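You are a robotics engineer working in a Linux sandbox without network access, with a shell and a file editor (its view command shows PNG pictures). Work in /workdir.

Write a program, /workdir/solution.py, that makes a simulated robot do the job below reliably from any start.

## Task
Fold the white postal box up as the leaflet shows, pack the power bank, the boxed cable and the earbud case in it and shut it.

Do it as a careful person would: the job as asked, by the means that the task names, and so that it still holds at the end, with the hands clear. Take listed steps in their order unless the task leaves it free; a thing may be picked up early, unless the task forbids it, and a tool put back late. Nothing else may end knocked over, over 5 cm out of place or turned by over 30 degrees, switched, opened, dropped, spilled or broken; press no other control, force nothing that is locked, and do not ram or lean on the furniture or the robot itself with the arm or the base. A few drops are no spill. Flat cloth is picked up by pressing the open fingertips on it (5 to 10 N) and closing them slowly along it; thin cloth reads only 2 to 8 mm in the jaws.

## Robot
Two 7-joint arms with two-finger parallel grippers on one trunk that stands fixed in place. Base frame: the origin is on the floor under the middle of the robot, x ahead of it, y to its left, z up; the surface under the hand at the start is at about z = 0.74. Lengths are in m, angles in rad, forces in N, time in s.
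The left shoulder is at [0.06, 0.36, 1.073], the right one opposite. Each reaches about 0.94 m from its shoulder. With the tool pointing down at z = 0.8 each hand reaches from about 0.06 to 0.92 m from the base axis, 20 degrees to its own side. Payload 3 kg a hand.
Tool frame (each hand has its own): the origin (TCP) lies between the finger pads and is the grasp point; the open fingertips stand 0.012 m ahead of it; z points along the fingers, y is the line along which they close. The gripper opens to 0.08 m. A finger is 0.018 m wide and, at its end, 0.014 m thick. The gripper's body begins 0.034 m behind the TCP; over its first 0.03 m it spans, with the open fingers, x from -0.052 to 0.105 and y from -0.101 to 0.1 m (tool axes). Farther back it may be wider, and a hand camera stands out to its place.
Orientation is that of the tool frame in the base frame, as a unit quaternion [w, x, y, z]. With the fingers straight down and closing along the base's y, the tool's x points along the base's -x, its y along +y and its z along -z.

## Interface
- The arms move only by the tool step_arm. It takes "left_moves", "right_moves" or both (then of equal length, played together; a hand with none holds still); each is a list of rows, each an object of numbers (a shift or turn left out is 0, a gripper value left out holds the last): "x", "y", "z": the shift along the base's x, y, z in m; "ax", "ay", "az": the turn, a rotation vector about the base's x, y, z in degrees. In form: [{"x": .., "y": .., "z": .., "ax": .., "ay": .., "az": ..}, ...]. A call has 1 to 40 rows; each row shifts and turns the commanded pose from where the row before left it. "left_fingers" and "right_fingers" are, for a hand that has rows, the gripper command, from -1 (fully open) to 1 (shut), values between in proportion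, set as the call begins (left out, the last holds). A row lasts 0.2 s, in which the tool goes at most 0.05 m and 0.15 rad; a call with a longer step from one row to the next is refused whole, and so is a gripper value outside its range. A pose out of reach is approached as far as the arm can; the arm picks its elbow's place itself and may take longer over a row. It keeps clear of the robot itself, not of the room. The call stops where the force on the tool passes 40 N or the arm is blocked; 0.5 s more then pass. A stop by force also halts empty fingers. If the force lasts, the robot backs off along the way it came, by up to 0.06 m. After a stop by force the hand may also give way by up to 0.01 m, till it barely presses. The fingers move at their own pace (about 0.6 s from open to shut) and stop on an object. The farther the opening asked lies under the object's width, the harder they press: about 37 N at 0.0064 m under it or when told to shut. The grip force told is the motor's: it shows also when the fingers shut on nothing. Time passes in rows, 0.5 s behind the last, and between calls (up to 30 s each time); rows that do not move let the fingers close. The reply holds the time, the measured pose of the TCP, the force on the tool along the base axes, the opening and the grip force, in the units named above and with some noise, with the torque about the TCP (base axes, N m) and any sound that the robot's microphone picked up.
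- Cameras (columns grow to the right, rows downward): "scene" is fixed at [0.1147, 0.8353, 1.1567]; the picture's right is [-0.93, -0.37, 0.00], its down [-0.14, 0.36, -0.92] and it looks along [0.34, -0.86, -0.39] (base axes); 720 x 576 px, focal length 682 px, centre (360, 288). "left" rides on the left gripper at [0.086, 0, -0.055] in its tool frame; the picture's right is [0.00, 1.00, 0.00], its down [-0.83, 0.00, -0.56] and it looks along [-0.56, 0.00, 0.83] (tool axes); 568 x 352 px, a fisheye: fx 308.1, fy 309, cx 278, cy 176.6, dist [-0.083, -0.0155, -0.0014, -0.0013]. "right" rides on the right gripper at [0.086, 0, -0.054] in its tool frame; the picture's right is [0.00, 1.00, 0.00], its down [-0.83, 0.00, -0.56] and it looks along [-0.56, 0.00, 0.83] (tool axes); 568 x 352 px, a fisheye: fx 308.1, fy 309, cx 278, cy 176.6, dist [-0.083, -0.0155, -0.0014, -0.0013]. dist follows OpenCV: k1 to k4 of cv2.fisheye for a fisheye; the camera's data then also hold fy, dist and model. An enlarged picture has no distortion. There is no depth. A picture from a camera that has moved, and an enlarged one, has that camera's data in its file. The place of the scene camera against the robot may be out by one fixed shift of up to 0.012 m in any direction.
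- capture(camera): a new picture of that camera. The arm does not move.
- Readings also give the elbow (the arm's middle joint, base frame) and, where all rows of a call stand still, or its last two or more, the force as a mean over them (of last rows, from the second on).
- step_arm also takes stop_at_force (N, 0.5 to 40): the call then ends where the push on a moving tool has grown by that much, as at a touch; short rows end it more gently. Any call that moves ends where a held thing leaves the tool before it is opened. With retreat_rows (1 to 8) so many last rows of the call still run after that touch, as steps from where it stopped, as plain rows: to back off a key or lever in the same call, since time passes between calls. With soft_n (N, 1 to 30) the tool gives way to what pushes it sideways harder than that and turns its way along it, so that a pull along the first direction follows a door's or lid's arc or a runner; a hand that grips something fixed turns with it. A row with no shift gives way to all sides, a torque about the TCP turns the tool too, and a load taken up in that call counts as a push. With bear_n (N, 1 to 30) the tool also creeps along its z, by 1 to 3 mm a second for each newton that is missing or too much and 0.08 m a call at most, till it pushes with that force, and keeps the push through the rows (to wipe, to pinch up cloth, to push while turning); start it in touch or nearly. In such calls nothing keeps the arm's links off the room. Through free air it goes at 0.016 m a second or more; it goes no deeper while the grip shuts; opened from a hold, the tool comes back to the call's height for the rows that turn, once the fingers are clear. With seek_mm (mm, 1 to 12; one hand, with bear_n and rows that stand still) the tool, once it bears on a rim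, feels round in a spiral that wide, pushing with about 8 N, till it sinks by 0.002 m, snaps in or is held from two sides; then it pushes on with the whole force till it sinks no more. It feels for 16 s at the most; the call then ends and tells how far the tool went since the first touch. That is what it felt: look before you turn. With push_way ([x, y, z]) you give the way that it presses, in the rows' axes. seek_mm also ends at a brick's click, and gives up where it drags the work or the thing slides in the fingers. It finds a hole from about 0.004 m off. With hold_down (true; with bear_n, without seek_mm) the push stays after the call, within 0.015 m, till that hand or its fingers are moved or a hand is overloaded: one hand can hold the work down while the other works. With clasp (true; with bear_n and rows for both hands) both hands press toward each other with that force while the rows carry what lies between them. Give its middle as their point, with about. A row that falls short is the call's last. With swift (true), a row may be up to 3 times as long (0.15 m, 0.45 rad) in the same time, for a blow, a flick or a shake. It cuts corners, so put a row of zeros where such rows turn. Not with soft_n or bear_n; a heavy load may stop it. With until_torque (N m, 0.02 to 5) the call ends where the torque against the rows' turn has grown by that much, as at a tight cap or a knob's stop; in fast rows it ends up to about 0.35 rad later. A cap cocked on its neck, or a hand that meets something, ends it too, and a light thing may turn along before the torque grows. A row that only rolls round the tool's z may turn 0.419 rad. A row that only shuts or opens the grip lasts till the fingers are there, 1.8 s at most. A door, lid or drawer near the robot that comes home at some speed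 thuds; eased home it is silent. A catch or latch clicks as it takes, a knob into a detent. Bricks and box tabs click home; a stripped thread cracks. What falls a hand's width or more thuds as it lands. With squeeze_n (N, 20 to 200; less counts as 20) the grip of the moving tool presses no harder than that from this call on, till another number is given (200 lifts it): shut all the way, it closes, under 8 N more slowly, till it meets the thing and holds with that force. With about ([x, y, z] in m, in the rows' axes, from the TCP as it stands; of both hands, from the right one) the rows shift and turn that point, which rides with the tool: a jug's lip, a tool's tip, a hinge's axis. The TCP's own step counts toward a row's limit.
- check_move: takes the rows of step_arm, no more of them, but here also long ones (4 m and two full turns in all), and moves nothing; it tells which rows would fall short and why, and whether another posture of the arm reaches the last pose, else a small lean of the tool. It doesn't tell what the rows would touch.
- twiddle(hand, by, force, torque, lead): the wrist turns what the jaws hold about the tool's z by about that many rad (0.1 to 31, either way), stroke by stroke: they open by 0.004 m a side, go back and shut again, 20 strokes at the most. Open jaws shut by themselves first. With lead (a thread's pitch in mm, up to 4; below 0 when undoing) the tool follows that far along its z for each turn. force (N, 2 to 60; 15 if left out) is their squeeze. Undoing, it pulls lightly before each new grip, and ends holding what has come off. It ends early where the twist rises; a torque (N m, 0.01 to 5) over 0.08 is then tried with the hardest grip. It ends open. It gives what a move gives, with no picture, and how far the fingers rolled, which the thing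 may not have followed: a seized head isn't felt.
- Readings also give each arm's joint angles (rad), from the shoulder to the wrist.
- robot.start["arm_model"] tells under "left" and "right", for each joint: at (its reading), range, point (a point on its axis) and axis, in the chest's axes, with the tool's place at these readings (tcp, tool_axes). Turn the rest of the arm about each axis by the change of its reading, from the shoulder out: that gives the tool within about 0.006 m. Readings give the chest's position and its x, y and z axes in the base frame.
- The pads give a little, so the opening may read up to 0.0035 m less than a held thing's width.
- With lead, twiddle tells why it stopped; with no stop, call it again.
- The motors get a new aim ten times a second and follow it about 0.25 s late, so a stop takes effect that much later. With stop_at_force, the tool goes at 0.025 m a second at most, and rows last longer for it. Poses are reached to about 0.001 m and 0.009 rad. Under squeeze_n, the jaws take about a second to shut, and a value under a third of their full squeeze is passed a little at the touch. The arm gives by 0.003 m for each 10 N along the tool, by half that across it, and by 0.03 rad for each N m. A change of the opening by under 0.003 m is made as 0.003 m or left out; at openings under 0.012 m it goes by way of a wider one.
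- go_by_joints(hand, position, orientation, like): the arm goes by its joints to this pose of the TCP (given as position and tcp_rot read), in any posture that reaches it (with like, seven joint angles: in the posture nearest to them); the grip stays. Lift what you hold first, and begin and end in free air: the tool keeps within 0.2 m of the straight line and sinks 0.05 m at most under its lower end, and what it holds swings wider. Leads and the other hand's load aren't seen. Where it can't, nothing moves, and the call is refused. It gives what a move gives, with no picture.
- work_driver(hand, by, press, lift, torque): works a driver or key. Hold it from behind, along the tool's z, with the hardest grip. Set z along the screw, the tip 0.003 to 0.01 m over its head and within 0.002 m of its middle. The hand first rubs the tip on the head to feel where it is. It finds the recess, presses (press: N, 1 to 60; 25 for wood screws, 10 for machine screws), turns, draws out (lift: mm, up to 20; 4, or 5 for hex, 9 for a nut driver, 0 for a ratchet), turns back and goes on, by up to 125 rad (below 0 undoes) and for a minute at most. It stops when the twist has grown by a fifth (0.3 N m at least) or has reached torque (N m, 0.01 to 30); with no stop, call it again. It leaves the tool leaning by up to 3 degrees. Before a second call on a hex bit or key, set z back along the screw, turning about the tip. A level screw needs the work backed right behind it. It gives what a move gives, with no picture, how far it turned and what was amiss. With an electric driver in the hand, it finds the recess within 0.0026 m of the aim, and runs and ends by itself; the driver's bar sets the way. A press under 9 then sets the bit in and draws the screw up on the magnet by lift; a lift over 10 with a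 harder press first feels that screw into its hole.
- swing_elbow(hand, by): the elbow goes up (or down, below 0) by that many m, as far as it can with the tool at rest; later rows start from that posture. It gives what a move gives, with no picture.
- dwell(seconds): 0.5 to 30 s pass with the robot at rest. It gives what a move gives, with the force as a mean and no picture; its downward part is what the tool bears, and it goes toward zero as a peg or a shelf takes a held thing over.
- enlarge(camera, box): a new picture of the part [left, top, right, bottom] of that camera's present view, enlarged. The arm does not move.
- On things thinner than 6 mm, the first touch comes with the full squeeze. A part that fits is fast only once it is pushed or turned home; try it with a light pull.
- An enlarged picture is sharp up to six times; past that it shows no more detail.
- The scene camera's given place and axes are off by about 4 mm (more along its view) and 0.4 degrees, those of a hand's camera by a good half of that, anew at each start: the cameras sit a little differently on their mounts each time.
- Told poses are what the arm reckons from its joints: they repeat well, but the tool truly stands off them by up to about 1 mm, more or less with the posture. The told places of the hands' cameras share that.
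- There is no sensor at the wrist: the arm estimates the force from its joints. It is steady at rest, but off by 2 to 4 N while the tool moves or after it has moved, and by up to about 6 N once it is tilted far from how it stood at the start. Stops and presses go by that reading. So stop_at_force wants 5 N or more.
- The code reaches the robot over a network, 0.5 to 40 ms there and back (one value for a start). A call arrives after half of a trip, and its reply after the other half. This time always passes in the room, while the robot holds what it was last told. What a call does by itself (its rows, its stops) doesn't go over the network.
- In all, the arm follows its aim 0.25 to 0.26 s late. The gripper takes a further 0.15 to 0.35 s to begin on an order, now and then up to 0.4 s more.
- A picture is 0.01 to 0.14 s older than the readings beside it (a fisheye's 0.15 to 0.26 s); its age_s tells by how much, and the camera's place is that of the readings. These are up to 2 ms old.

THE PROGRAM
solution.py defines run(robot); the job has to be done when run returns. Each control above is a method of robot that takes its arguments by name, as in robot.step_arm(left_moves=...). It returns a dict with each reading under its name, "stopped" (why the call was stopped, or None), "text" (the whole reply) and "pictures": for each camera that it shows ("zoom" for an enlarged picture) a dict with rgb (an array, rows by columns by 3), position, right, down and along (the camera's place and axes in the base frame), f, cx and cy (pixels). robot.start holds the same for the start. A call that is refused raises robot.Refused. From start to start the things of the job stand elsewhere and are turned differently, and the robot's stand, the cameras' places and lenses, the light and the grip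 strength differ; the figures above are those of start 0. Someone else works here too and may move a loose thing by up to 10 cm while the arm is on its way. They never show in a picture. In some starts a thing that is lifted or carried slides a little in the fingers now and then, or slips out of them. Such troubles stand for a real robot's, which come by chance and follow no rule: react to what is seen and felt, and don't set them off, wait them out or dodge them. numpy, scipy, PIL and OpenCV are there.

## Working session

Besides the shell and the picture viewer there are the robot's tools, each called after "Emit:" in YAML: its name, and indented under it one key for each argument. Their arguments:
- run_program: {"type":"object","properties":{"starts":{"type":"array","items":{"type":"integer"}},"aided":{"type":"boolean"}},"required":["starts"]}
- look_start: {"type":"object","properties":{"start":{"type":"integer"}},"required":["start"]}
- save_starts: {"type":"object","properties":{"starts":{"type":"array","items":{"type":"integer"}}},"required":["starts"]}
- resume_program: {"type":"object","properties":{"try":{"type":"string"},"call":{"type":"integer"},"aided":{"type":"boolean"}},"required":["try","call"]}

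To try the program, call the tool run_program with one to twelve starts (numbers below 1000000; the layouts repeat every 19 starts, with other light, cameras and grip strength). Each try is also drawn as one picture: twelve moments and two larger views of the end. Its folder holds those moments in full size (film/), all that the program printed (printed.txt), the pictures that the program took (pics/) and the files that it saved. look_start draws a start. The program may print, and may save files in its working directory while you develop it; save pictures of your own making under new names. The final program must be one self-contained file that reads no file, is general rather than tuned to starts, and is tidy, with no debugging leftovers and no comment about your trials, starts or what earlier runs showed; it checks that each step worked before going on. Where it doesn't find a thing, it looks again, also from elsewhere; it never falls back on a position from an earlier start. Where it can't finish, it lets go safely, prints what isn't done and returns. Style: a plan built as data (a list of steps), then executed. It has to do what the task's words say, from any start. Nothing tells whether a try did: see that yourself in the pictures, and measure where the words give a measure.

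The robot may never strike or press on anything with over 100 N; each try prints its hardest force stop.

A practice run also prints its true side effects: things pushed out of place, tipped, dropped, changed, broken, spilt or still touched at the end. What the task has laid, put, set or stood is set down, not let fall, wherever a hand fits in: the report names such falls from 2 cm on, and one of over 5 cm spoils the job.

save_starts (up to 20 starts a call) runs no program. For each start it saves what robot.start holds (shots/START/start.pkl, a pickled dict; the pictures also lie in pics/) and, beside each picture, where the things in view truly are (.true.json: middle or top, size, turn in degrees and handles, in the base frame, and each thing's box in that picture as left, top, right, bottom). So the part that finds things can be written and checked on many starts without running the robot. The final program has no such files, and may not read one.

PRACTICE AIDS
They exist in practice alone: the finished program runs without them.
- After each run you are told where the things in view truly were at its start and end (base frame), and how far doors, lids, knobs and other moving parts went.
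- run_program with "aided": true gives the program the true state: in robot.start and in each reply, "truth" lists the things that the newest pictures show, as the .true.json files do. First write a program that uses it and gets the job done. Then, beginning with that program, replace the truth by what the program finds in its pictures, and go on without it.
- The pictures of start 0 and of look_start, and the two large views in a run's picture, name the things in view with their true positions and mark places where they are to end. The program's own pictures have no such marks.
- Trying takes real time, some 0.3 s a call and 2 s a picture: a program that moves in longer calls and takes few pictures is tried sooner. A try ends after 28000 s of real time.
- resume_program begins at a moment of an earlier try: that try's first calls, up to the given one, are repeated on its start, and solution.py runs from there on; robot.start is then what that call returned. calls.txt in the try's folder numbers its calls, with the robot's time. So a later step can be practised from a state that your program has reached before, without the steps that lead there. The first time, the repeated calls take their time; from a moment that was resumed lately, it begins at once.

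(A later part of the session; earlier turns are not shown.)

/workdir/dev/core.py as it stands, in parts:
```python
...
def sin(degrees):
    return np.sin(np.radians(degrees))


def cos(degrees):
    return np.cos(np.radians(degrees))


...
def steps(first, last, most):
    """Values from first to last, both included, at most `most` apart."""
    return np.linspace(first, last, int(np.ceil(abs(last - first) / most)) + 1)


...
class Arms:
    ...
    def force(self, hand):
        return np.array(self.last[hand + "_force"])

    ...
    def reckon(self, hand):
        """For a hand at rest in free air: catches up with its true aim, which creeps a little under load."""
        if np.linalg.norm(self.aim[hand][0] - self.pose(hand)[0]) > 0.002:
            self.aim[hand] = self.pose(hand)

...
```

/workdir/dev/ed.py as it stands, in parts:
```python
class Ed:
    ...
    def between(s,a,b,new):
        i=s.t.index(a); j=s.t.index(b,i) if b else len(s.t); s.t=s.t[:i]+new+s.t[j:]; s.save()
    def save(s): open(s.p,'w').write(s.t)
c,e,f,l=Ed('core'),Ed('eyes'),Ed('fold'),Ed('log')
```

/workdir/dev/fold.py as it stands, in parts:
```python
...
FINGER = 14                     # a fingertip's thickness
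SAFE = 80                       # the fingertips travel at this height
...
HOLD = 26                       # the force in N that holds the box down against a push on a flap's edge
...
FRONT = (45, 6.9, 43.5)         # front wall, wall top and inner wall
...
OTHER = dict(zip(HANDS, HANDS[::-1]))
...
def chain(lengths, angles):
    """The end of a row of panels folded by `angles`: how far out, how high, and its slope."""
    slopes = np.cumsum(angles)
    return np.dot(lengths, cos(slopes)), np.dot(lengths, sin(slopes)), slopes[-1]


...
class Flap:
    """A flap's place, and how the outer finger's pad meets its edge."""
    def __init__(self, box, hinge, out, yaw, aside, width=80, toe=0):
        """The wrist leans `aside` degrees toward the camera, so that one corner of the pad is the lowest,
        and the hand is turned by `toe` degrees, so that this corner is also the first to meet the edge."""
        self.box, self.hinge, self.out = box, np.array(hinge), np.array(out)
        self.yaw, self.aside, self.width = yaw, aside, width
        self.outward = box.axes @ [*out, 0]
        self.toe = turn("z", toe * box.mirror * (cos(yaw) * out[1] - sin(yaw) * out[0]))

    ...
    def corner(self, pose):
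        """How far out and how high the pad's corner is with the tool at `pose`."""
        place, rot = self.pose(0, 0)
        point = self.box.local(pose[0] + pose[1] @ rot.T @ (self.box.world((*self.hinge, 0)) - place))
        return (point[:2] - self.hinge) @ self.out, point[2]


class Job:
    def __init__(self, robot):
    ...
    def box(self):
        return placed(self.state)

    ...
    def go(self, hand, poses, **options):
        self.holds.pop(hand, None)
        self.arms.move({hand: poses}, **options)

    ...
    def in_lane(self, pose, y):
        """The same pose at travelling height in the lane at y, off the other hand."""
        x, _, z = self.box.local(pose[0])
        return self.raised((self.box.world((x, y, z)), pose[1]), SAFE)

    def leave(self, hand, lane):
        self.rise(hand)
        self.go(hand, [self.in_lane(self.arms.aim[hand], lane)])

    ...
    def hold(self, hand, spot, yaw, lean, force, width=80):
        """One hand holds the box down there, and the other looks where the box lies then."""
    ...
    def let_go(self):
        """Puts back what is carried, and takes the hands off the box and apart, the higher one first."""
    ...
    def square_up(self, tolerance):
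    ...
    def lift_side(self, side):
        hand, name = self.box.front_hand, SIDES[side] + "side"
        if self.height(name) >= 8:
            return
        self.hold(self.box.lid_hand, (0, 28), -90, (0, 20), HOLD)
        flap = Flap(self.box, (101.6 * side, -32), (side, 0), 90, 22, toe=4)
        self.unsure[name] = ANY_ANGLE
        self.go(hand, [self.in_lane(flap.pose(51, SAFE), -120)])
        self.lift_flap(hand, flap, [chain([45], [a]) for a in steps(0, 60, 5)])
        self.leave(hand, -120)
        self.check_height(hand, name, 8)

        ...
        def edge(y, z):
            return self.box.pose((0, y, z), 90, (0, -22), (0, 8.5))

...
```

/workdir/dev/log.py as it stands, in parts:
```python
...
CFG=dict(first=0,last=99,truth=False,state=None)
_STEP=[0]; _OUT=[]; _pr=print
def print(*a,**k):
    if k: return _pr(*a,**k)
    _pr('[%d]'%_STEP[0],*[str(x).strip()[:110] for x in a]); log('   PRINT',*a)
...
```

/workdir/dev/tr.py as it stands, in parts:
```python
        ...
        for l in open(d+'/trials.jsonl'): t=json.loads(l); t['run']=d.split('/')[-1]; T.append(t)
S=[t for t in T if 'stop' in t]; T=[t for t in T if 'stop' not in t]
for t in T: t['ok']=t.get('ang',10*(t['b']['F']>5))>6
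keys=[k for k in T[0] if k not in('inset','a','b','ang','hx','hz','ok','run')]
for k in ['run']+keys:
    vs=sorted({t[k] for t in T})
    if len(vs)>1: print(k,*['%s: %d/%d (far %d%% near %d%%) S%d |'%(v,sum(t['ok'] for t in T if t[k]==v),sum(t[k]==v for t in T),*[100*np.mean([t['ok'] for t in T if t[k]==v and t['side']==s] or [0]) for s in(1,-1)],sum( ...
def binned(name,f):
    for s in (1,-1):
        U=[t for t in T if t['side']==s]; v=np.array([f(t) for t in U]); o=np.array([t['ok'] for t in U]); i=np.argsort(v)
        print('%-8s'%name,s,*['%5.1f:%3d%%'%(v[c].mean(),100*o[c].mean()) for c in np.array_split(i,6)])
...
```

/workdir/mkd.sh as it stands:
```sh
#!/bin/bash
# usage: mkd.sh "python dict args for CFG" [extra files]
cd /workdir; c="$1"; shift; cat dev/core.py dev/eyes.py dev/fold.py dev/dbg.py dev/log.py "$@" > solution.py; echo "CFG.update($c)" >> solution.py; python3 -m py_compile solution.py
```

```bash
cd /workdir && sed -i "s/^S=\[t for t in T if 'stop' in t\]/import os\nT=[t for t in T if eval(os.environ.get('SEL','1'))]\nS=[t for t in T if 'stop' in t]/" dev/tr.py && for s in "t['tilt']==1.5" "t['tilt']==5"; do echo "== $s"; SEL="$s" python3 dev/tr.py 126 | grep -v "^wx\|^wz\|^Fs\|^Hz\|^x-xa\|^inset" | cut -c1-200; done; SEL="t['tilt']>0" python3 - <<'P'
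import sys; sys.argv=['','126']; __name__='x'; exec(open('/workdir/dev/tr.py').read())
for t in sorted(T,key=lambda t:(t['ok'],t['side'],t['tilt'])):
    a,b=t['a'],t['b']
    if not t['ok']: print(t['run'][9:],'s%+d p%d toe%d t%.1f st%.0f r%.1f in%.1f | F%.0f,%.0f x%.1f z%.1f wy%.1f | F%.0f,%.0f z%.1f ang%.1f'%(t['side'],t['push'],t['toe'],t['tilt'],t['step'],t['ramp'],t['inset'],a['F'],a['Fz'],a['x']-45,a['z'],a['w'][1]*t['side'],b['F'],b['Fz'],b['z'],t.get('ang',-9)))
P
```

```text
== t['tilt']==1.5
run 126_start10: 19/24 (far 70% near 85%) S1 | 126_start2: 13/21 (far 50% near 85%) S1 | 126_start4: 14/18 (far 88% near 66%) S3 |
side -1: 24/30 (far 0% near 80%) S1 | 1: 22/33 (far 66% near 0%) S4 |
push 10.0: 13/22 (far 53% near 66%) S1 | 13.0: 20/23 (far 81% near 91%) S0 | 16.0: 13/18 (far 66% near 77%) S4 |
toe 0.0: 21/25 (far 76% near 100%) S4 | 5.0: 12/20 (far 42% near 69%) S0 | 12.0: 13/18 (far 66% near 77%) S1 |
step 2.2: 13/15 (far 75% near 100%) S2 | 4.4: 23/29 (far 72% near 90%) S2 | 13.0: 10/19 (far 42% near 58%) S1 |
ramp 0.0: 9/15 (far 60% near 60%) S1 | 0.2: 16/19 (far 70% near 100%) S1 | 0.4: 21/29 (far 69% near 75%) S3 |
F        1   8.6: 50%   9.2: 50%  10.9: 83%  11.9:100%  13.8: 60%  15.1: 60%
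F        -1   8.7: 60%  10.3: 80%  11.5: 80%  11.9:100%  14.1:100%  15.0: 60%
Fz       1  -0.2: 50%   1.2:100%   1.9: 83%   3.0: 40%   4.0: 80%   5.9: 40%
Fz       -1   2.8: 80%   3.9: 80%   5.3:100%   5.9: 60%   6.5: 60%   7.8:100%
z        1   1.1:100%   1.4:100%   1.5: 33%   1.6: 80%   1.7: 60%   2.1: 20%
z        -1   0.5:100%   0.6:100%   0.7: 80%   0.8: 80%   1.0: 60%   1.2: 60%
x        1  -4.9: 83%  -3.1: 50%  -2.4: 83%  -1.5: 80%  -1.0: 40%  -0.8: 60%
x        -1  -3.5: 60%  -1.9: 80%  -1.1: 80%  -0.7:100%  -0.3: 60%  -0.2:100%
z-za     1   1.5: 83%   1.8: 66%   2.1: 83%   2.3: 40%   3.0: 80%   3.5: 40%
z-za     -1   0.5:100%   1.0: 80%   1.1: 80%   1.2:100%   1.3: 80%   2.1: 40%
wy       1  -0.6: 50%  -0.4: 50%  -0.2: 66%  -0.1:100%   0.3: 80%   0.7: 60%
wy       -1  -0.2: 80%  -0.1: 80%   0.0: 80%   0.1: 80%   0.1: 80%   0.2: 80%
5 {'the arm stopped: stopped in row 1 (left hand): the force on ', 'the arm stopped: stopped in row 3 (left hand): the force on ', 'the arm stopped: stopped in row 2 (left hand): the force on ', 'the 
== t['tilt']==5
run 126_start10: 15/19 (far 90% near 66%) S1 | 126_start2: 17/25 (far 63% near 71%) S1 | 126_start4: 13/27 (far 45% near 50%) S2 |
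side -1: 24/39 (far 0% near 61%) S1 | 1: 21/32 (far 65% near 0%) S3 |
push 10.0: 9/28 (far 30% near 33%) S1 | 13.0: 22/27 (far 100% near 68%) S2 | 16.0: 14/16 (far 75% near 100%) S1 |
toe 0.0: 16/21 (far 100% near 61%) S1 | 5.0: 12/24 (far 45% near 53%) S0 | 12.0: 17/26 (far 61% near 69%) S3 |
step 2.2: 19/25 (far 75% near 76%) S1 | 4.4: 14/24 (far 63% near 53%) S1 | 13.0: 12/22 (far 55% near 53%) S2 |
ramp 0.0: 23/28 (far 84% near 80%) S0 | 0.2: 9/18 (far 55% near 44%) S2 | 0.4: 13/25 (far 50% near 53%) S2 |
F        1   8.4: 33%   9.0: 33%  11.1: 80%  12.0:100%  13.6:100%  14.9: 60%
F        -1   8.4: 14%   9.2: 57%  11.4: 42%  12.1: 83%  13.7: 83%  15.4:100%
Fz       1  -1.4:100%  -0.5: 66%   0.1: 40%   0.7:100%   1.3: 60%   2.5: 20%
Fz       -1   1.3: 14%   3.5: 85%   4.7: 57%   5.8: 66%   6.6: 66%   8.0: 83%
z        1   1.1: 83%   1.3: 83%   1.4:100%   1.5: 60%   1.7:  0%   2.0: 60%
z        -1   1.0: 85%   1.1: 28%   1.2: 71%   1.4: 66%   1.5: 33%   1.6: 83%
x        1  -4.8: 66%  -3.7:100%  -2.4:100%  -1.8: 40%  -1.3: 40%  -1.0: 40%
x        -1  -2.2: 71%  -0.9: 71%  -0.6: 71%  -0.4: 33%  -0.3: 50%   0.5: 66%
z-za     1   1.0:100%   1.1: 66%   1.2: 40%   1.2: 60%   1.4: 80%   2.5: 40%
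z-za     -1   0.1: 71%   0.9: 71%   1.0: 71%   1.0: 33%   1.1: 66%   1.2: 50%
wy       1  -1.1: 83%  -0.7: 83%  -0.6: 20%  -0.4: 20%   0.6: 80%   0.9:100%
wy       -1  -1.0: 71%   0.2: 57%   0.6: 71%   0.9: 16%   1.0: 50%   1.2:100%
4 {'the arm stopped: row 5 (row 5: joint 5, 6 at its end (1 is a', 'the arm stopped: stopped in row 1 (left hand): the force on ', 'the arm stopped: stopped in row 3 (right hand): the force on', 'the 
run 126_start10: 34/43 (far 80% near 78%) S2 | 126_start2: 30/46 (far 56% near 76%) S2 | 126_start4: 27/45 (far 65% near 56%) S5 |
side -1: 48/69 (far 0% near 69%) S2 | 1: 43/65 (far 66% near 0%) S7 |
push 10.0: 22/50 (far 42% near 45%) S2 | 13.0: 42/50 (far 90% near 78%) S2 | 16.0: 27/34 (far 70% near 88%) S5 |
toe 0.0: 37/46 (far 84% near 76%) S5 | 5.0: 24/44 (far 44% near 61%) S0 | 12.0: 30/44 (far 63% near 72%) S4 |
tilt 1.5: 46/63 (far 66% near 80%) S5 | 5.0: 45/71 (far 65% near 61%) S4 |
step 2.2: 32/40 (far 75% near 85%) S3 | 4.4: 37/53 (far 68% near 70%) S3 | 13.0: 22/41 (far 50% near 56%) S3 |
ramp 0.0: 32/43 (far 73% near 75%) S1 | 0.2: 25/37 (far 63% near 72%) S3 | 0.4: 34/54 (far 60% near 64%) S5 |
10 s-1 p10 toe5 t1.5 st13 r0.0 in3.9 | F10,2 x-0.4 z0.7 wy-0.1 | F1,-1 z11.3 ang0.0
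10 s-1 p13 toe12 t1.5 st13 r0.4 in5.1 | F11,6 x-1.8 z0.7 wy0.2 | F3,-3 z10.0 ang0.8
2 s-1 p10 toe12 t1.5 st13 r0.0 in3.2 | F9,6 x-0.3 z1.4 wy-0.1 | F-1,-2 z12.0 ang-0.0
4 s-1 p16 toe5 t1.5 st4 r0.4 in9.7 | F15,6 x-2.8 z1.3 wy-0.2 | F2,1 z11.1 ang0.0
4 s-1 p16 toe5 t1.5 st13 r0.4 in12.3 | F15,4 x-5.7 z1.0 wy0.0 | F1,-2 z9.4 ang0.3
4 s-1 p10 toe5 t1.5 st13 r0.4 in4.9 | F8,7 x-1.2 z1.0 wy0.1 | F0,-1 z9.5 ang1.2
10 s-1 p10 toe5 t5.0 st13 r0.4 in4.7 | F8,3 x-0.8 z1.2 wy0.3 | F0,-1 z10.7 ang0.8
10 s-1 p10 toe12 t5.0 st4 r0.0 in5.7 | F8,7 x0.4 z1.1 wy0.7 | F1,-1 z10.9 ang-0.0
10 s-1 p13 toe0 t5.0 st4 r0.4 in10.1 | F12,2 x-4.8 z1.0 wy0.9 | F-0,-1 z10.8 ang0.4
2 s-1 p10 toe12 t5.0 st13 r0.4 in2.7 | F9,8 x2.9 z1.4 wy-0.6 | F1,-1 z10.0 ang0.3
2 s-1 p10 toe0 t5.0 st13 r0.2 in4.1 | F9,5 x-0.3 z1.2 wy-0.8 | F-0,-0 z11.2 ang-0.0
2 s-1 p10 toe0 t5.0 st2 r0.2 in4.7 | F9,-1 x-0.3 z1.7 wy-0.3 | F2,-1 z12.0 ang0.8
2 s-1 p13 toe5 t5.0 st13 r0.2 in8.0 | F12,4 x-0.3 z1.5 wy-0.9 | F3,0 z10.7 ang-0.0
4 s-1 p10 toe12 t5.0 st13 r0.2 in4.3 | F10,4 x-0.3 z1.1 wy-0.9 | F1,-1 z10.4 ang0.3
4 s-1 p13 toe5 t5.0 st4 r0.4 in5.9 | F13,1 x-0.9 z1.2 wy-0.9 | F-1,-3 z9.5 ang-0.0
4 s-1 p13 toe0 t5.0 st4 r0.0 in5.6 | F12,4 x-0.2 z1.1 wy-0.9 | F-1,-1 z11.0 ang-0.0
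4 s-1 p10 toe5 t5.0 st4 r0.4 in5.0 | F9,-1 x-0.5 z1.3 wy-0.5 | F2,-1 z10.7 ang-0.0
4 s-1 p10 toe12 t5.0 st2 r0.2 in4.4 | F9,2 x-0.5 z1.3 wy-0.7 | F3,-3 z10.6 ang0.2
4 s-1 p10 toe5 t5.0 st4 r0.4 in5.8 | F9,4 x-0.6 z1.4 wy-1.0 | F2,-2 z10.9 ang0.5
4 s-1 p10 toe5 t5.0 st2 r0.4 in2.9 | F8,6 x-0.4 z1.5 wy-1.0 | F1,-1 z10.7 ang0.2
4 s-1 p13 toe0 t5.0 st13 r0.0 in8.6 | F11,7 x-1.8 z1.5 wy-1.1 | F0,-1 z10.4 ang1.4
10 s+1 p16 toe12 t1.5 st13 r0.4 in8.8 | F14,4 x-3.2 z1.6 wy0.8 | F2,-1 z9.8 ang0.0
10 s+1 p16 toe5 t1.5 st13 r0.4 in14.3 | F14,-1 x-8.2 z1.6 wy0.3 | F2,-1 z9.6 ang0.1
10 s+1 p16 toe5 t1.5 st2 r0.2 in8.9 | F16,-0 x-3.3 z2.1 wy0.9 | F1,-2 z11.1 ang0.0
2 s+1 p10 toe0 t1.5 st13 r0.4 in3.8 | F9,6 x-1.1 z2.2 wy-0.6 | F1,1 z9.9 ang0.2
2 s+1 p10 toe12 t1.5 st4 r0.4 in4.4 | F9,6 x-0.6 z1.7 wy-0.4 | F1,-1 z10.5 ang-0.0
2 s+1 p10 toe12 t1.5 st4 r0.0 in3.9 | F9,6 x-0.8 z1.5 wy-0.5 | F1,-2 z11.0 ang-0.0
2 s+1 p13 toe0 t1.5 st4 r0.2 in7.7 | F13,-1 x-2.3 z2.5 wy-0.8 | F-1,0 z10.4 ang0.0
2 s+1 p10 toe5 t1.5 st4 r0.0 in5.5 | F9,2 x-1.0 z1.5 wy-0.2 | F-0,-2 z11.3 ang-0.0
2 s+1 p10 toe5 t1.5 st4 r0.0 in6.6 | F9,2 x-0.9 z1.6 wy-0.3 | F-0,-2 z11.7 ang-0.0
2 s+1 p10 toe0 t1.5 st2 r0.0 in5.2 | F10,3 x-1.0 z1.7 wy-0.4 | F-1,0 z10.5 ang0.0
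4 s+1 p13 toe0 t1.5 st13 r0.2 in7.7 | F11,3 x-2.7 z1.8 wy-0.4 | F1,-2 z10.2 ang-0.0
10 s+1 p10 toe5 t5.0 st13 r0.4 in4.7 | F8,2 x-1.2 z1.1 wy0.5 | F1,-0 z9.7 ang0.0
2 s+1 p10 toe5 t5.0 st4 r0.0 in6.2 | F10,4 x-0.9 z1.5 wy-1.1 | F2,-2 z12.2 ang0.0
2 s+1 p16 toe5 t5.0 st2 r0.4 in9.9 | F15,0 x-4.3 z1.7 wy-0.3 | F0,-0 z10.1 ang0.5
2 s+1 p10 toe5 t5.0 st4 r0.2 in4.3 | F9,-0 x-1.7 z1.7 wy-0.5 | F0,-1 z11.1 ang-0.0
2 s+1 p10 toe12 t5.0 st13 r0.4 in5.4 | F8,2 x-1.1 z1.7 wy-0.5 | F-2,-2 z8.4 ang0.4
4 s+1 p16 toe5 t5.0 st2 r0.4 in11.4 | F15,-0 x-5.1 z2.3 wy-0.7 | F0,-1 z9.6 ang0.2
4 s+1 p10 toe12 t5.0 st13 r0.0 in5.8 | F9,-0 x-2.1 z1.6 wy-0.4 | F-1,-1 z12.1 ang0.0
4 s+1 p10 toe12 t5.0 st4 r0.2 in6.3 | F9,2 x-1.7 z1.3 wy-0.6 | F3,-1 z9.8 ang0.0
4 s+1 p10 toe12 t5.0 st2 r0.4 in4.5 | F9,1 x-0.9 z1.6 wy-0.5 | F6,-0 z9.6 ang0.0
4 s+1 p10 toe5 t5.0 st13 r0.2 in6.2 | F9,2 x-1.2 z1.6 wy-0.6 | F-0,-2 z10.4 ang0.0
4 s+1 p10 toe12 t5.0 st4 r0.2 in4.9 | F9,0 x-1.5 z2.0 wy-0.3 | F1,1 z11.8 ang0.0
```

```bash
cd /workdir && for d in 126_start2 126_start4 126_start10; do grep -B3 "passed its limit\|has moved" runs/$d/log.txt | grep -v "LOOK\|AGREE" | sed -e 's/  */ /g; s/\[ /[/g; s/ step / /' | cut -c1-175; done | head -50; grep -h stop runs/126*/trials.jsonl | cut -c1-200
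```

```text
619 t720 L [2.7 27.4 5.8] F[-3 -2 25] o80 *W [-106.9 -23.4 5.2] F[-5 0 10] o80 e46 j0.7 e28 j-0.3
620 t720 L [2.8 27.4 5.8] F[-2 -2 24] o80 *W [-106.7 -23.4 5.2] F[-12 0 10] o80 e46 j0.7 e29 j-0.3
621 t722 L [3.6 27.7 5.7] F[0 -1 24] o80 *W [-105.3 -24. 5.2] F[-13 -2 10] o80 e46 j0.7 e29 j-0.3
622 t723 *W [-103.3 -23.9 5.3] F[0 1 2] o80 d[-6.5 0.3 0. ] row 2 (left hand): the force on the tool passed its limit at 40 e46 j0.7 e29 j-0.3
369 t430 *L [-0.3 27.8 6.1] F[-1 -1 26] o80 e45 j0.7 e47 j0.8
371 t433 L [0.7 27.8 6.1] F[-1 -1 25] o80 *W [-115.3 -15.1 81.1] F[0 -1 0] o80 d[-0.2 1. -1.4] e45 j0.7 e46 j0.3
372 t434 *W [-114.4 -15.4 24.4] F[0 0 1] o80 d[-0.3 0.6 13.9] row 4 (right hand): the force on the tool passed its limit at 40 e45 j0.7 e42 j0.1
--
635 t710 L [-0.7 25.6 6.1] F[1 -2 23] o80 *W [106.5 -25.3 5.3] F[4 0 5] o80 e46 j0.7 e45 j0.5
636 t711 L [-0.8 25.6 6.1] F[1 -1 23] o80 *W [105.7 -25.4 5.5] F[7 0 4] o80 e46 j0.7 e45 j0.4
637 t712 L [-1.2 25.7 6.1] F[0 -1 24] o80 *W [105.1 -25.6 5.7] F[9 0 4] o80 e46 j0.7 e45 j0.4
638 t713 *W [100.5 -27.3 14. ] F[1 0 1] o80 d[6.5 -3.1 -0.9] row 1 (left hand): the force on the tool passed its limit at 40 e46 j0.7 e45 j0.4
--
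1039 t1140 L [-0.3 27.6 6.1] F[-1 0 24] o80 *W [108.9 -15.9 7.9] F[3 -1 3] o80 e45 j0.7 e45 j0.4
1040 t1141 L [-0.7 27.6 6.1] F[-2 -2 23] o80 *W [107.7 -16.6 7.8] F[9 1 1] o80 e45 j0.7 e44 j0.4
1041 t1142 L [-0.8 27.7 6.2] F[-3 -1 24] o80 *W [107.2 -16.8 7.8] F[11 -1 1] o80 e45 j0.7 e45 j0.4
1042 t1143 *W [105.6 -17.3 10.6] F[0 0 0] o80 d[9.2 -1.3 -6.3] row 1 (left hand): the force on the tool passed its limit at 40 e45 j0.7 e45 j0.4
--
1237 t1352 L [-4.3 24.4 6.2] F[-6 3 23] o80 *W [105.2 -17.3 5.5] F[15 -1 1] o80 e46 j0.7 e45 j0.4
1238 t1353 L [-4.7 24.5 6.2] F[-6 4 24] o80 *W [104.4 -17.5 5.4] F[16 -3 3] o80 e46 j0.7 e45 j0.4
1239 t1354 L [-4.9 24.6 6.2] F[-7 4 24] o80 *W [103.9 -17.8 5.6] F[16 -2 2] o80 e46 j0.7 e45 j0.4
1240 t1355 *W [98.5 -19.4 13.1] F[0 -1 0] o80 d[8.2 -3.4 -1.2] row 3 (left hand): the force on the tool passed its limit at 40 e46 j0.7 e45 j0.4
--
1404 t1530 L [-5.7 24.1 6.3] F[1 0 18] o80 *W [105.6 -24. 5.5] F[7 -1 6] o80 e46 j0.6 e40 j0.3
1405 t1531 L [-5.7 24.1 6.3] F[1 0 18] o80 *W [105.6 -24. 5.5] F[6 -1 8] o80 e46 j0.6 e40 j0.3
1406 t1532 L [-6.4 24.6 6.3] F[-1 2 18] o80 *W [104.6 -24. 5.7] F[11 -2 7] o80 e46 j0.7 e40 j0.3
1407 t1533 *W [104.1 -24.1 6. ] F[2 -1 0] o80 d[8.3 0. 4.3] row 2 (left hand): the force on the tool passed its limit at 40 e46 j0.7 e40 j0.3
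644 t716 *W [-117.3 -16.9 80.1] F[1 1 0] o80 L [3.5 27.9 5.9] F[4 1 25] o80 e43 j0.2 e37 j0.3
645 t717 *W [-118.1 -115.3 79.7] F[0 1 0] o80 L [3.5 28. 6. ] F[4 2 25] o80 e50 j0.2 e37 j0.3
646 t719 *W [0.1 -134.9 169.1] F[1 1 0] o80 L [3.4 28. 6. ] F[4 0 25] o80 e47 j0.8 e37 j0.3
647 t720 *L [3.6 28. 6.3] F[1 1 3] o80 d[2.8 -1.5 -8.4] row 1 (right hand): the force on the tool passed its limit at 40 e47 j0.8 e37 j0.3
--
1067 t1153 *W [105.5 -24.4 5. ] F[7 0 8] o80 L [0.6 26. 5.8] F[2 0 25] o80 e45 j0.6 e37 j0.4
1068 t1154 *W [104.5 -24.9 5.3] F[11 1 6] o80 L [-0.3 26.1 5.8] F[0 1 25] o80 e45 j0.6 e37 j0.4
1069 t1155 *W [103.7 -25.5 5.3] F[13 0 7] o80 L [-1.1 26. 5.9] F[-1 2 26] o80 e45 j0.6 e37 j0.4
1070 t1156 *W [103. -25.4 5.4] F[-1 1 2] o80 d[7.7 -1.2 4.2] row 1 (right hand): the force on the tool passed its limit at 40 e45 j0.6 e37 j0.4
--
1235 t1329 *W [-109.5 -15.8 7.2] F[-10 -2 7] o80 L [1.2 25.8 5.9] F[0 0 23] o80 e41 j0.1 e38 j0.4
1236 t1330 *W [-108.1 -15.6 6.8] F[-16 -2 8] o80 L [1.8 26.3 5.9] F[0 0 23] o80 e42 j0.1 e38 j0.4
1237 t1331 *W [-107.8 -15.6 6.9] F[-17 -3 7] o80 L [2.1 26.3 5.8] F[1 0 22] o80 e42 j0.1 e38 j0.4
1238 t1332 *W [-102.9 -16.3 13.4] F[-1 2 1] o80 d[-6.8 -0.3 -3.8] row 3 (right hand): the force on the tool passed its limit at 40 e42 j0.1 e38 j0.4
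{"side": 1, "push": 10.0, "toe": 0.0, "tilt": -1.0, "aside": 22.0, "step": 4.4, "ramp": 0.4, "lead": 0.25, "stop": "the arm stopped: stopped in row 1 (right hand): the force on the tool passed its lim
{"side": 1, "push": 16.0, "toe": 0.0, "tilt": 1.5, "aside": 22.0, "step": 2.2, "ramp": 0.2, "lead": 0.25, "stop": "the arm stopped: stopped in row 1 (right hand): the force on the tool passed its limi
{"side": -1, "push": 16.0, "toe": 12.0, "tilt": 5.0, "aside": 22.0, "step": 4.4, "ramp": 0.2, "lead": 0.25, "stop": "the arm stopped: stopped in row 3 (right hand): the force on the tool passed its li
{"side": -1, "push": 16.0, "toe": 0.0, "tilt": -1.0, "aside": 22.0, "step": 2.2, "ramp": 0.0, "lead": 0.25, "stop": "the box has moved"}
{"side": -1, "push": 16.0, "toe": 0.0, "tilt": 1.5, "aside": 22.0, "step": 4.4, "ramp": 0.0, "lead": 0.25, "stop": "the arm stopped: stopped in row 2 (left hand): the force on the tool passed its limi
{"side": 1, "push": 13.0, "toe": 12.0, "tilt": 5.0, "aside": 22.0, "step": 13.0, "ramp": 0.2, "lead": 0.25, "stop": "the arm stopped: row 5 (row 5: joint 5, 6 at its end (1 is at the shoulder); short 
{"side": -1, "push": 16.0, "toe": 12.0, "tilt": -1.0, "aside": 22.0, "step": 13.0, "ramp": 0.2, "lead": 0.25, "stop": "the arm stopped: row 2 (row 2: joint 5, 6 at its end (1 is at the shoulder); shor
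{"side": -1, "push": 16.0, "toe": 12.0, "tilt": -1.0, "aside": 22.0, "step": 4.4, "ramp": 0.0, "lead": 0.25, "stop": "the arm stopped: stopped in row 4 (right hand): the force on the tool passed its l
{"side": 1, "push": 10.0, "toe": 0.0, "tilt": 1.5, "aside": 22.0, "step": 13.0, "ramp": 0.4, "lead": 0.25, "stop": "the arm stopped: stopped in row 1 (left hand): the force on the tool passed its limi
{"side": 1, "push": 13.0, "toe": 12.0, "tilt": 5.0, "aside": 22.0, "step": 13.0, "ramp": 0.4, "lead": 0.25, "stop": "the arm stopped: stopped in row 1 (left hand): the force on the tool passed its lim
{"side": 1, "push": 16.0, "toe": 12.0, "tilt": 1.5, "aside": 22.0, "step": 4.4, "ramp": 0.4, "lead": 0.25, "stop": "the arm stopped: stopped in row 3 (left hand): the force on the tool passed its limi
{"side": 1, "push": 16.0, "toe": 0.0, "tilt": -1.0, "aside": 22.0, "step": 13.0, "ramp": 0.2, "lead": 0.25, "stop": "the box has moved"}
{"side": 1, "push": 16.0, "toe": 0.0, "tilt": 1.5, "aside": 22.0, "step": 2.2, "ramp": 0.4, "lead": 0.25, "stop": "the arm stopped: stopped in row 2 (left hand): the force on the tool passed its limit
{"side": 1, "push": 10.0, "toe": 0.0, "tilt": 5.0, "aside": 22.0, "step": 2.2, "ramp": 0.4, "lead": 0.25, "stop": "the box has moved"}
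```

```bash
cd /workdir && python3 - <<'P'
exec(open('/workdir/dev/ed.py').read())
f.between('''    def __init__(self, box, hinge, out, yaw, aside, width=80, toe=0):''','''    def corner(self, pose):''','''    def __init__(self, box, hinge, out, yaw, aside, width=80, tilt=1.5):
        """The wrist leans `aside` degrees toward the camera, so that one corner of the pad is the lowest,
        and `tilt` degrees away from the flap, so that this corner is also the first to meet the edge."""
        self.box, self.hinge, self.out = box, np.array(hinge), np.array(out)
        self.yaw, self.aside, self.width, self.tilt = yaw, aside, width, tilt
        self.outward = box.axes @ [*out, 0]

    def pose(self, along, up, tilt=None):
        """The tool's pose with the pad's corner that far out from the hinge and that high."""
        camera = -np.array([cos(self.yaw), sin(self.yaw)])
        part = self.width / 2 * self.out + 8.5 * np.sign(self.aside) * camera
        lean = self.aside * camera + (tilt or self.tilt) * self.out
        return self.box.pose((*(self.hinge + along * self.out), up), self.yaw, lean, part)

''')
P
sed -n '/^class Flap/,/^class Job/p' dev/fold.py; cat dev/ed.py
```

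```text
class Flap:
    """A flap's place, and how the outer finger's pad meets its edge."""

    def __init__(self, box, hinge, out, yaw, aside, width=80, tilt=1.5):
        """The wrist leans `aside` degrees toward the camera, so that one corner of the pad is the lowest,
        and `tilt` degrees away from the flap, so that this corner is also the first to meet the edge."""
        self.box, self.hinge, self.out = box, np.array(hinge), np.array(out)
        self.yaw, self.aside, self.width, self.tilt = yaw, aside, width, tilt
        self.outward = box.axes @ [*out, 0]

    def pose(self, along, up, tilt=None):
        """The tool's pose with the pad's corner that far out from the hinge and that high."""
        camera = -np.array([cos(self.yaw), sin(self.yaw)])
        part = self.width / 2 * self.out + 8.5 * np.sign(self.aside) * camera
        lean = self.aside * camera + (tilt or self.tilt) * self.out
        return self.box.pose((*(self.hinge + along * self.out), up), self.yaw, lean, part)

    def corner(self, pose):
        """How far out and how high the pad's corner is with the tool at `pose`."""
        place, rot = self.pose(0, 0)
        point = self.box.local(pose[0] + pose[1] @ rot.T @ (self.box.world((*self.hinge, 0)) - place))
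        return (point[:2] - self.hinge) @ self.out, point[2]


class Job:
class Ed:
    def __init__(s,n): s.p='/workdir/dev/%s.py'%n; s.t=open(s.p).read()
    def rep(s,a,b,n=1):
        assert s.t.count(a)==n,(a,s.t.count(a)); s.t=s.t.replace(a,b); s.save()
    def between(s,a,b,new):
        i=s.t.index(a); j=s.t.index(b,i) if b else len(s.t); s.t=s.t[:i]+new+s.t[j:]; s.save()
    def save(s): open(s.p,'w').write(s.t)
c,e,f,l=Ed('core'),Ed('eyes'),Ed('fold'),Ed('log')
```

```bash
cd /workdir && python3 - <<'P'
exec(open('/workdir/dev/ed.py').read())
f.t=f.t.replace(', toe=4)',')'); f.save()
P
cat > dev/x10.py <<'P'

import json as _js
_TR=open('trials.jsonl','w')
def reading(j,hand,flap,free):
    f=j.arms.force(hand)-free; x,z=flap.corner(j.arms.pose(hand)); xa,za=flap.corner(j.arms.aim[hand])
    w=Rotation.from_matrix(j.arms.pose(hand)[1]@j.arms.aim[hand][1].T).as_rotvec(degrees=True)@j.box.axes
    return dict(F=f@flap.outward,Fz=f[2],Fs=f@np.cross([0,0,1],flap.outward),x=x,z=z,xa=xa,za=za,w=list(w),H=list(j.arms.force(OTHER[hand])@j.box.axes))
def meet_edge(self, hand, flap, length, push, mode):
    self.go(hand, [flap.pose(length + 5, 8)], pace=20)
    free = self.arms.force(hand)
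    heel = FINGER*sin(flap.tilt)
    self.go(hand, [flap.pose(length + 4, heel-2.4)], pace=3)
    self.tab = flap.corner(self.arms.pose(hand))[1]
    table = np.clip(self.tab, heel-0.9, heel+1.1)
    inset, level = 1.5, table - 1
    self.go(hand, [flap.pose(length + 4, level)])
    for round_ in range(12):
        self.go(hand, [flap.pose(length - inset, level)], pace=2)
        felt, hover = self.arms.force(hand) - free, flap.corner(self.arms.pose(hand))[1] - table
        lack = push - felt @ flap.outward
        if mode==0:
            if felt[2] > 8 + round_: level += 0.12 * felt[2]
            elif hover > 0.4 and lack > push / 2 and round_ < 4: level -= hover + 0.2
            elif lack > 2 and inset < 16: inset += min(0.4 * lack, 3.5)
            else: break
        else:
            if lack <= 2 or inset > 16: break
            level += np.clip(0.2 * (felt[2] - 4), -0.8, 1.2)
            inset += min(0.4 * lack, 3)
    self.rounds=round_
    return inset, free
def trial(self,kind,P):
    W,L=self.box.front_hand,self.box.lid_hand
    self.holds.clear()
    if kind in(1,-1):
        hand,length,lane=W,45,-120; self.hold(L,(0,28),-90,(0,20),HOLD); flap=Flap(self.box,(101.6*kind,-32),(kind,0),90,22,80,P['tilt']); edge=lambda a:chain([45],[a])
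    elif kind==2:
        hand,length,lane=L,37,340; self.hold(W,(-12,170),0,(-20,0),HOLD,70); flap=Flap(self.box,(20,264.6),(0,1),-180,22,60,P['tilt']); edge=lambda a:chain([37],[a])
    else:
        hand,length,lane=W,95.4,-150; self.hold(L,(0,45),-90,(0,4),HOLD); flap=Flap(self.box,(-18,-76.6),(0,-1),180,22,60,P['tilt']); edge=lambda a:chain(FRONT,(0,a*.75,a*.75))
    self.go(hand,[self.in_lane(flap.pose(length+6,150 if kind==2 else SAFE),lane),flap.pose(length+6,SAFE)],jaws={hand:flap.width},rest=1)
    self.arms.reckon(hand)
    inset,free=meet_edge(self,hand,flap,length,P['push'],P['mode'])
    a=reading(self,hand,flap,free); a['x']+=45-length; a['xa']+=45-length
    give,path=0.45*P['push'],[]
    for along,up,slope in [edge(a_) for a_ in steps(0,13,P['step'])[1:]]:
        deep,lead=give+slope*P['ramp'],slope*P['lead']
        path.append(flap.pose(along-deep*cos(slope)-lead*sin(slope)+give-inset,up-deep*sin(slope)+lead*cos(slope)-0.5))
    self.go(hand,path,pace=20)
    b=reading(self,hand,flap,free)
    self.go(hand,[flap.pose(length+8,12)],pace=10)
    _TR.write(_js.dumps(dict(side=kind,**P,inset=inset,a=a,b=b,tab=self.tab,rounds=self.rounds))+'\n'); _TR.flush()
    self.leave(hand,lane)
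    return b['F']>5
def lift_side(self,side):
    rng=np.random.default_rng(int(1e4*self.state['x'])); ok=[]
    for kinds,n in CFG['blocks']:
      self.square_up(12)
      for k in range(n):
        P={key:float(rng.choice(v)) for key,v in CFG['grid'].items()}; kind=kinds[k%len(kinds)]
        try: ok.append(int(trial(self,kind,P)))
        except (Failed,self.robot.Refused) as e:
            ok.append('S'); _TR.write(_js.dumps(dict(side=kind,**P,stop=str(e)[:90]))+'\n')
            with suppress(Failed,self.robot.Refused): self.let_go(); self.square_up(12)
      ok.append(' ')
    _pr(''.join(map(str,ok)))
Job.lift_side=lift_side
TRIES=2
_cmp=compare
def compare(j,tag,before,moved=()):
    if _STEP[0]<3: _cmp(j,tag,before,moved)
P
sed -i "s/'ang','hx','hz','ok','run')/'ang','hx','hz','ok','run','tab','rounds')/; s/for s in (1,-1):/for s in sorted({t['side'] for t in T}):/; s/(far %d%% near %d%%) S%d |'%/%s S%d |'%/; s/\*\[100\*np.mean(\[t\['ok'\] for t in T if t\[k\]==v and t\['side'\]==s\] or \[0\]) for s in(1,-1)\]/[int(100*np.mean([t['ok'] for t in T if t[k]==v and t['side']==s] or [0])) for s in sorted({t['side'] for t in T})]/" dev/tr.py
./mkd.sh "last=3,blocks=[((1,-1),20),((2,),14),((3,),14),((1,-1),12)],grid=dict(push=[13,15,17],tilt=[2.5,4,6],step=[1.2,2.2],ramp=[0,0.15],lead=[0.25],mode=[0,1])" dev/x10.py
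```

```text
(no output)
```

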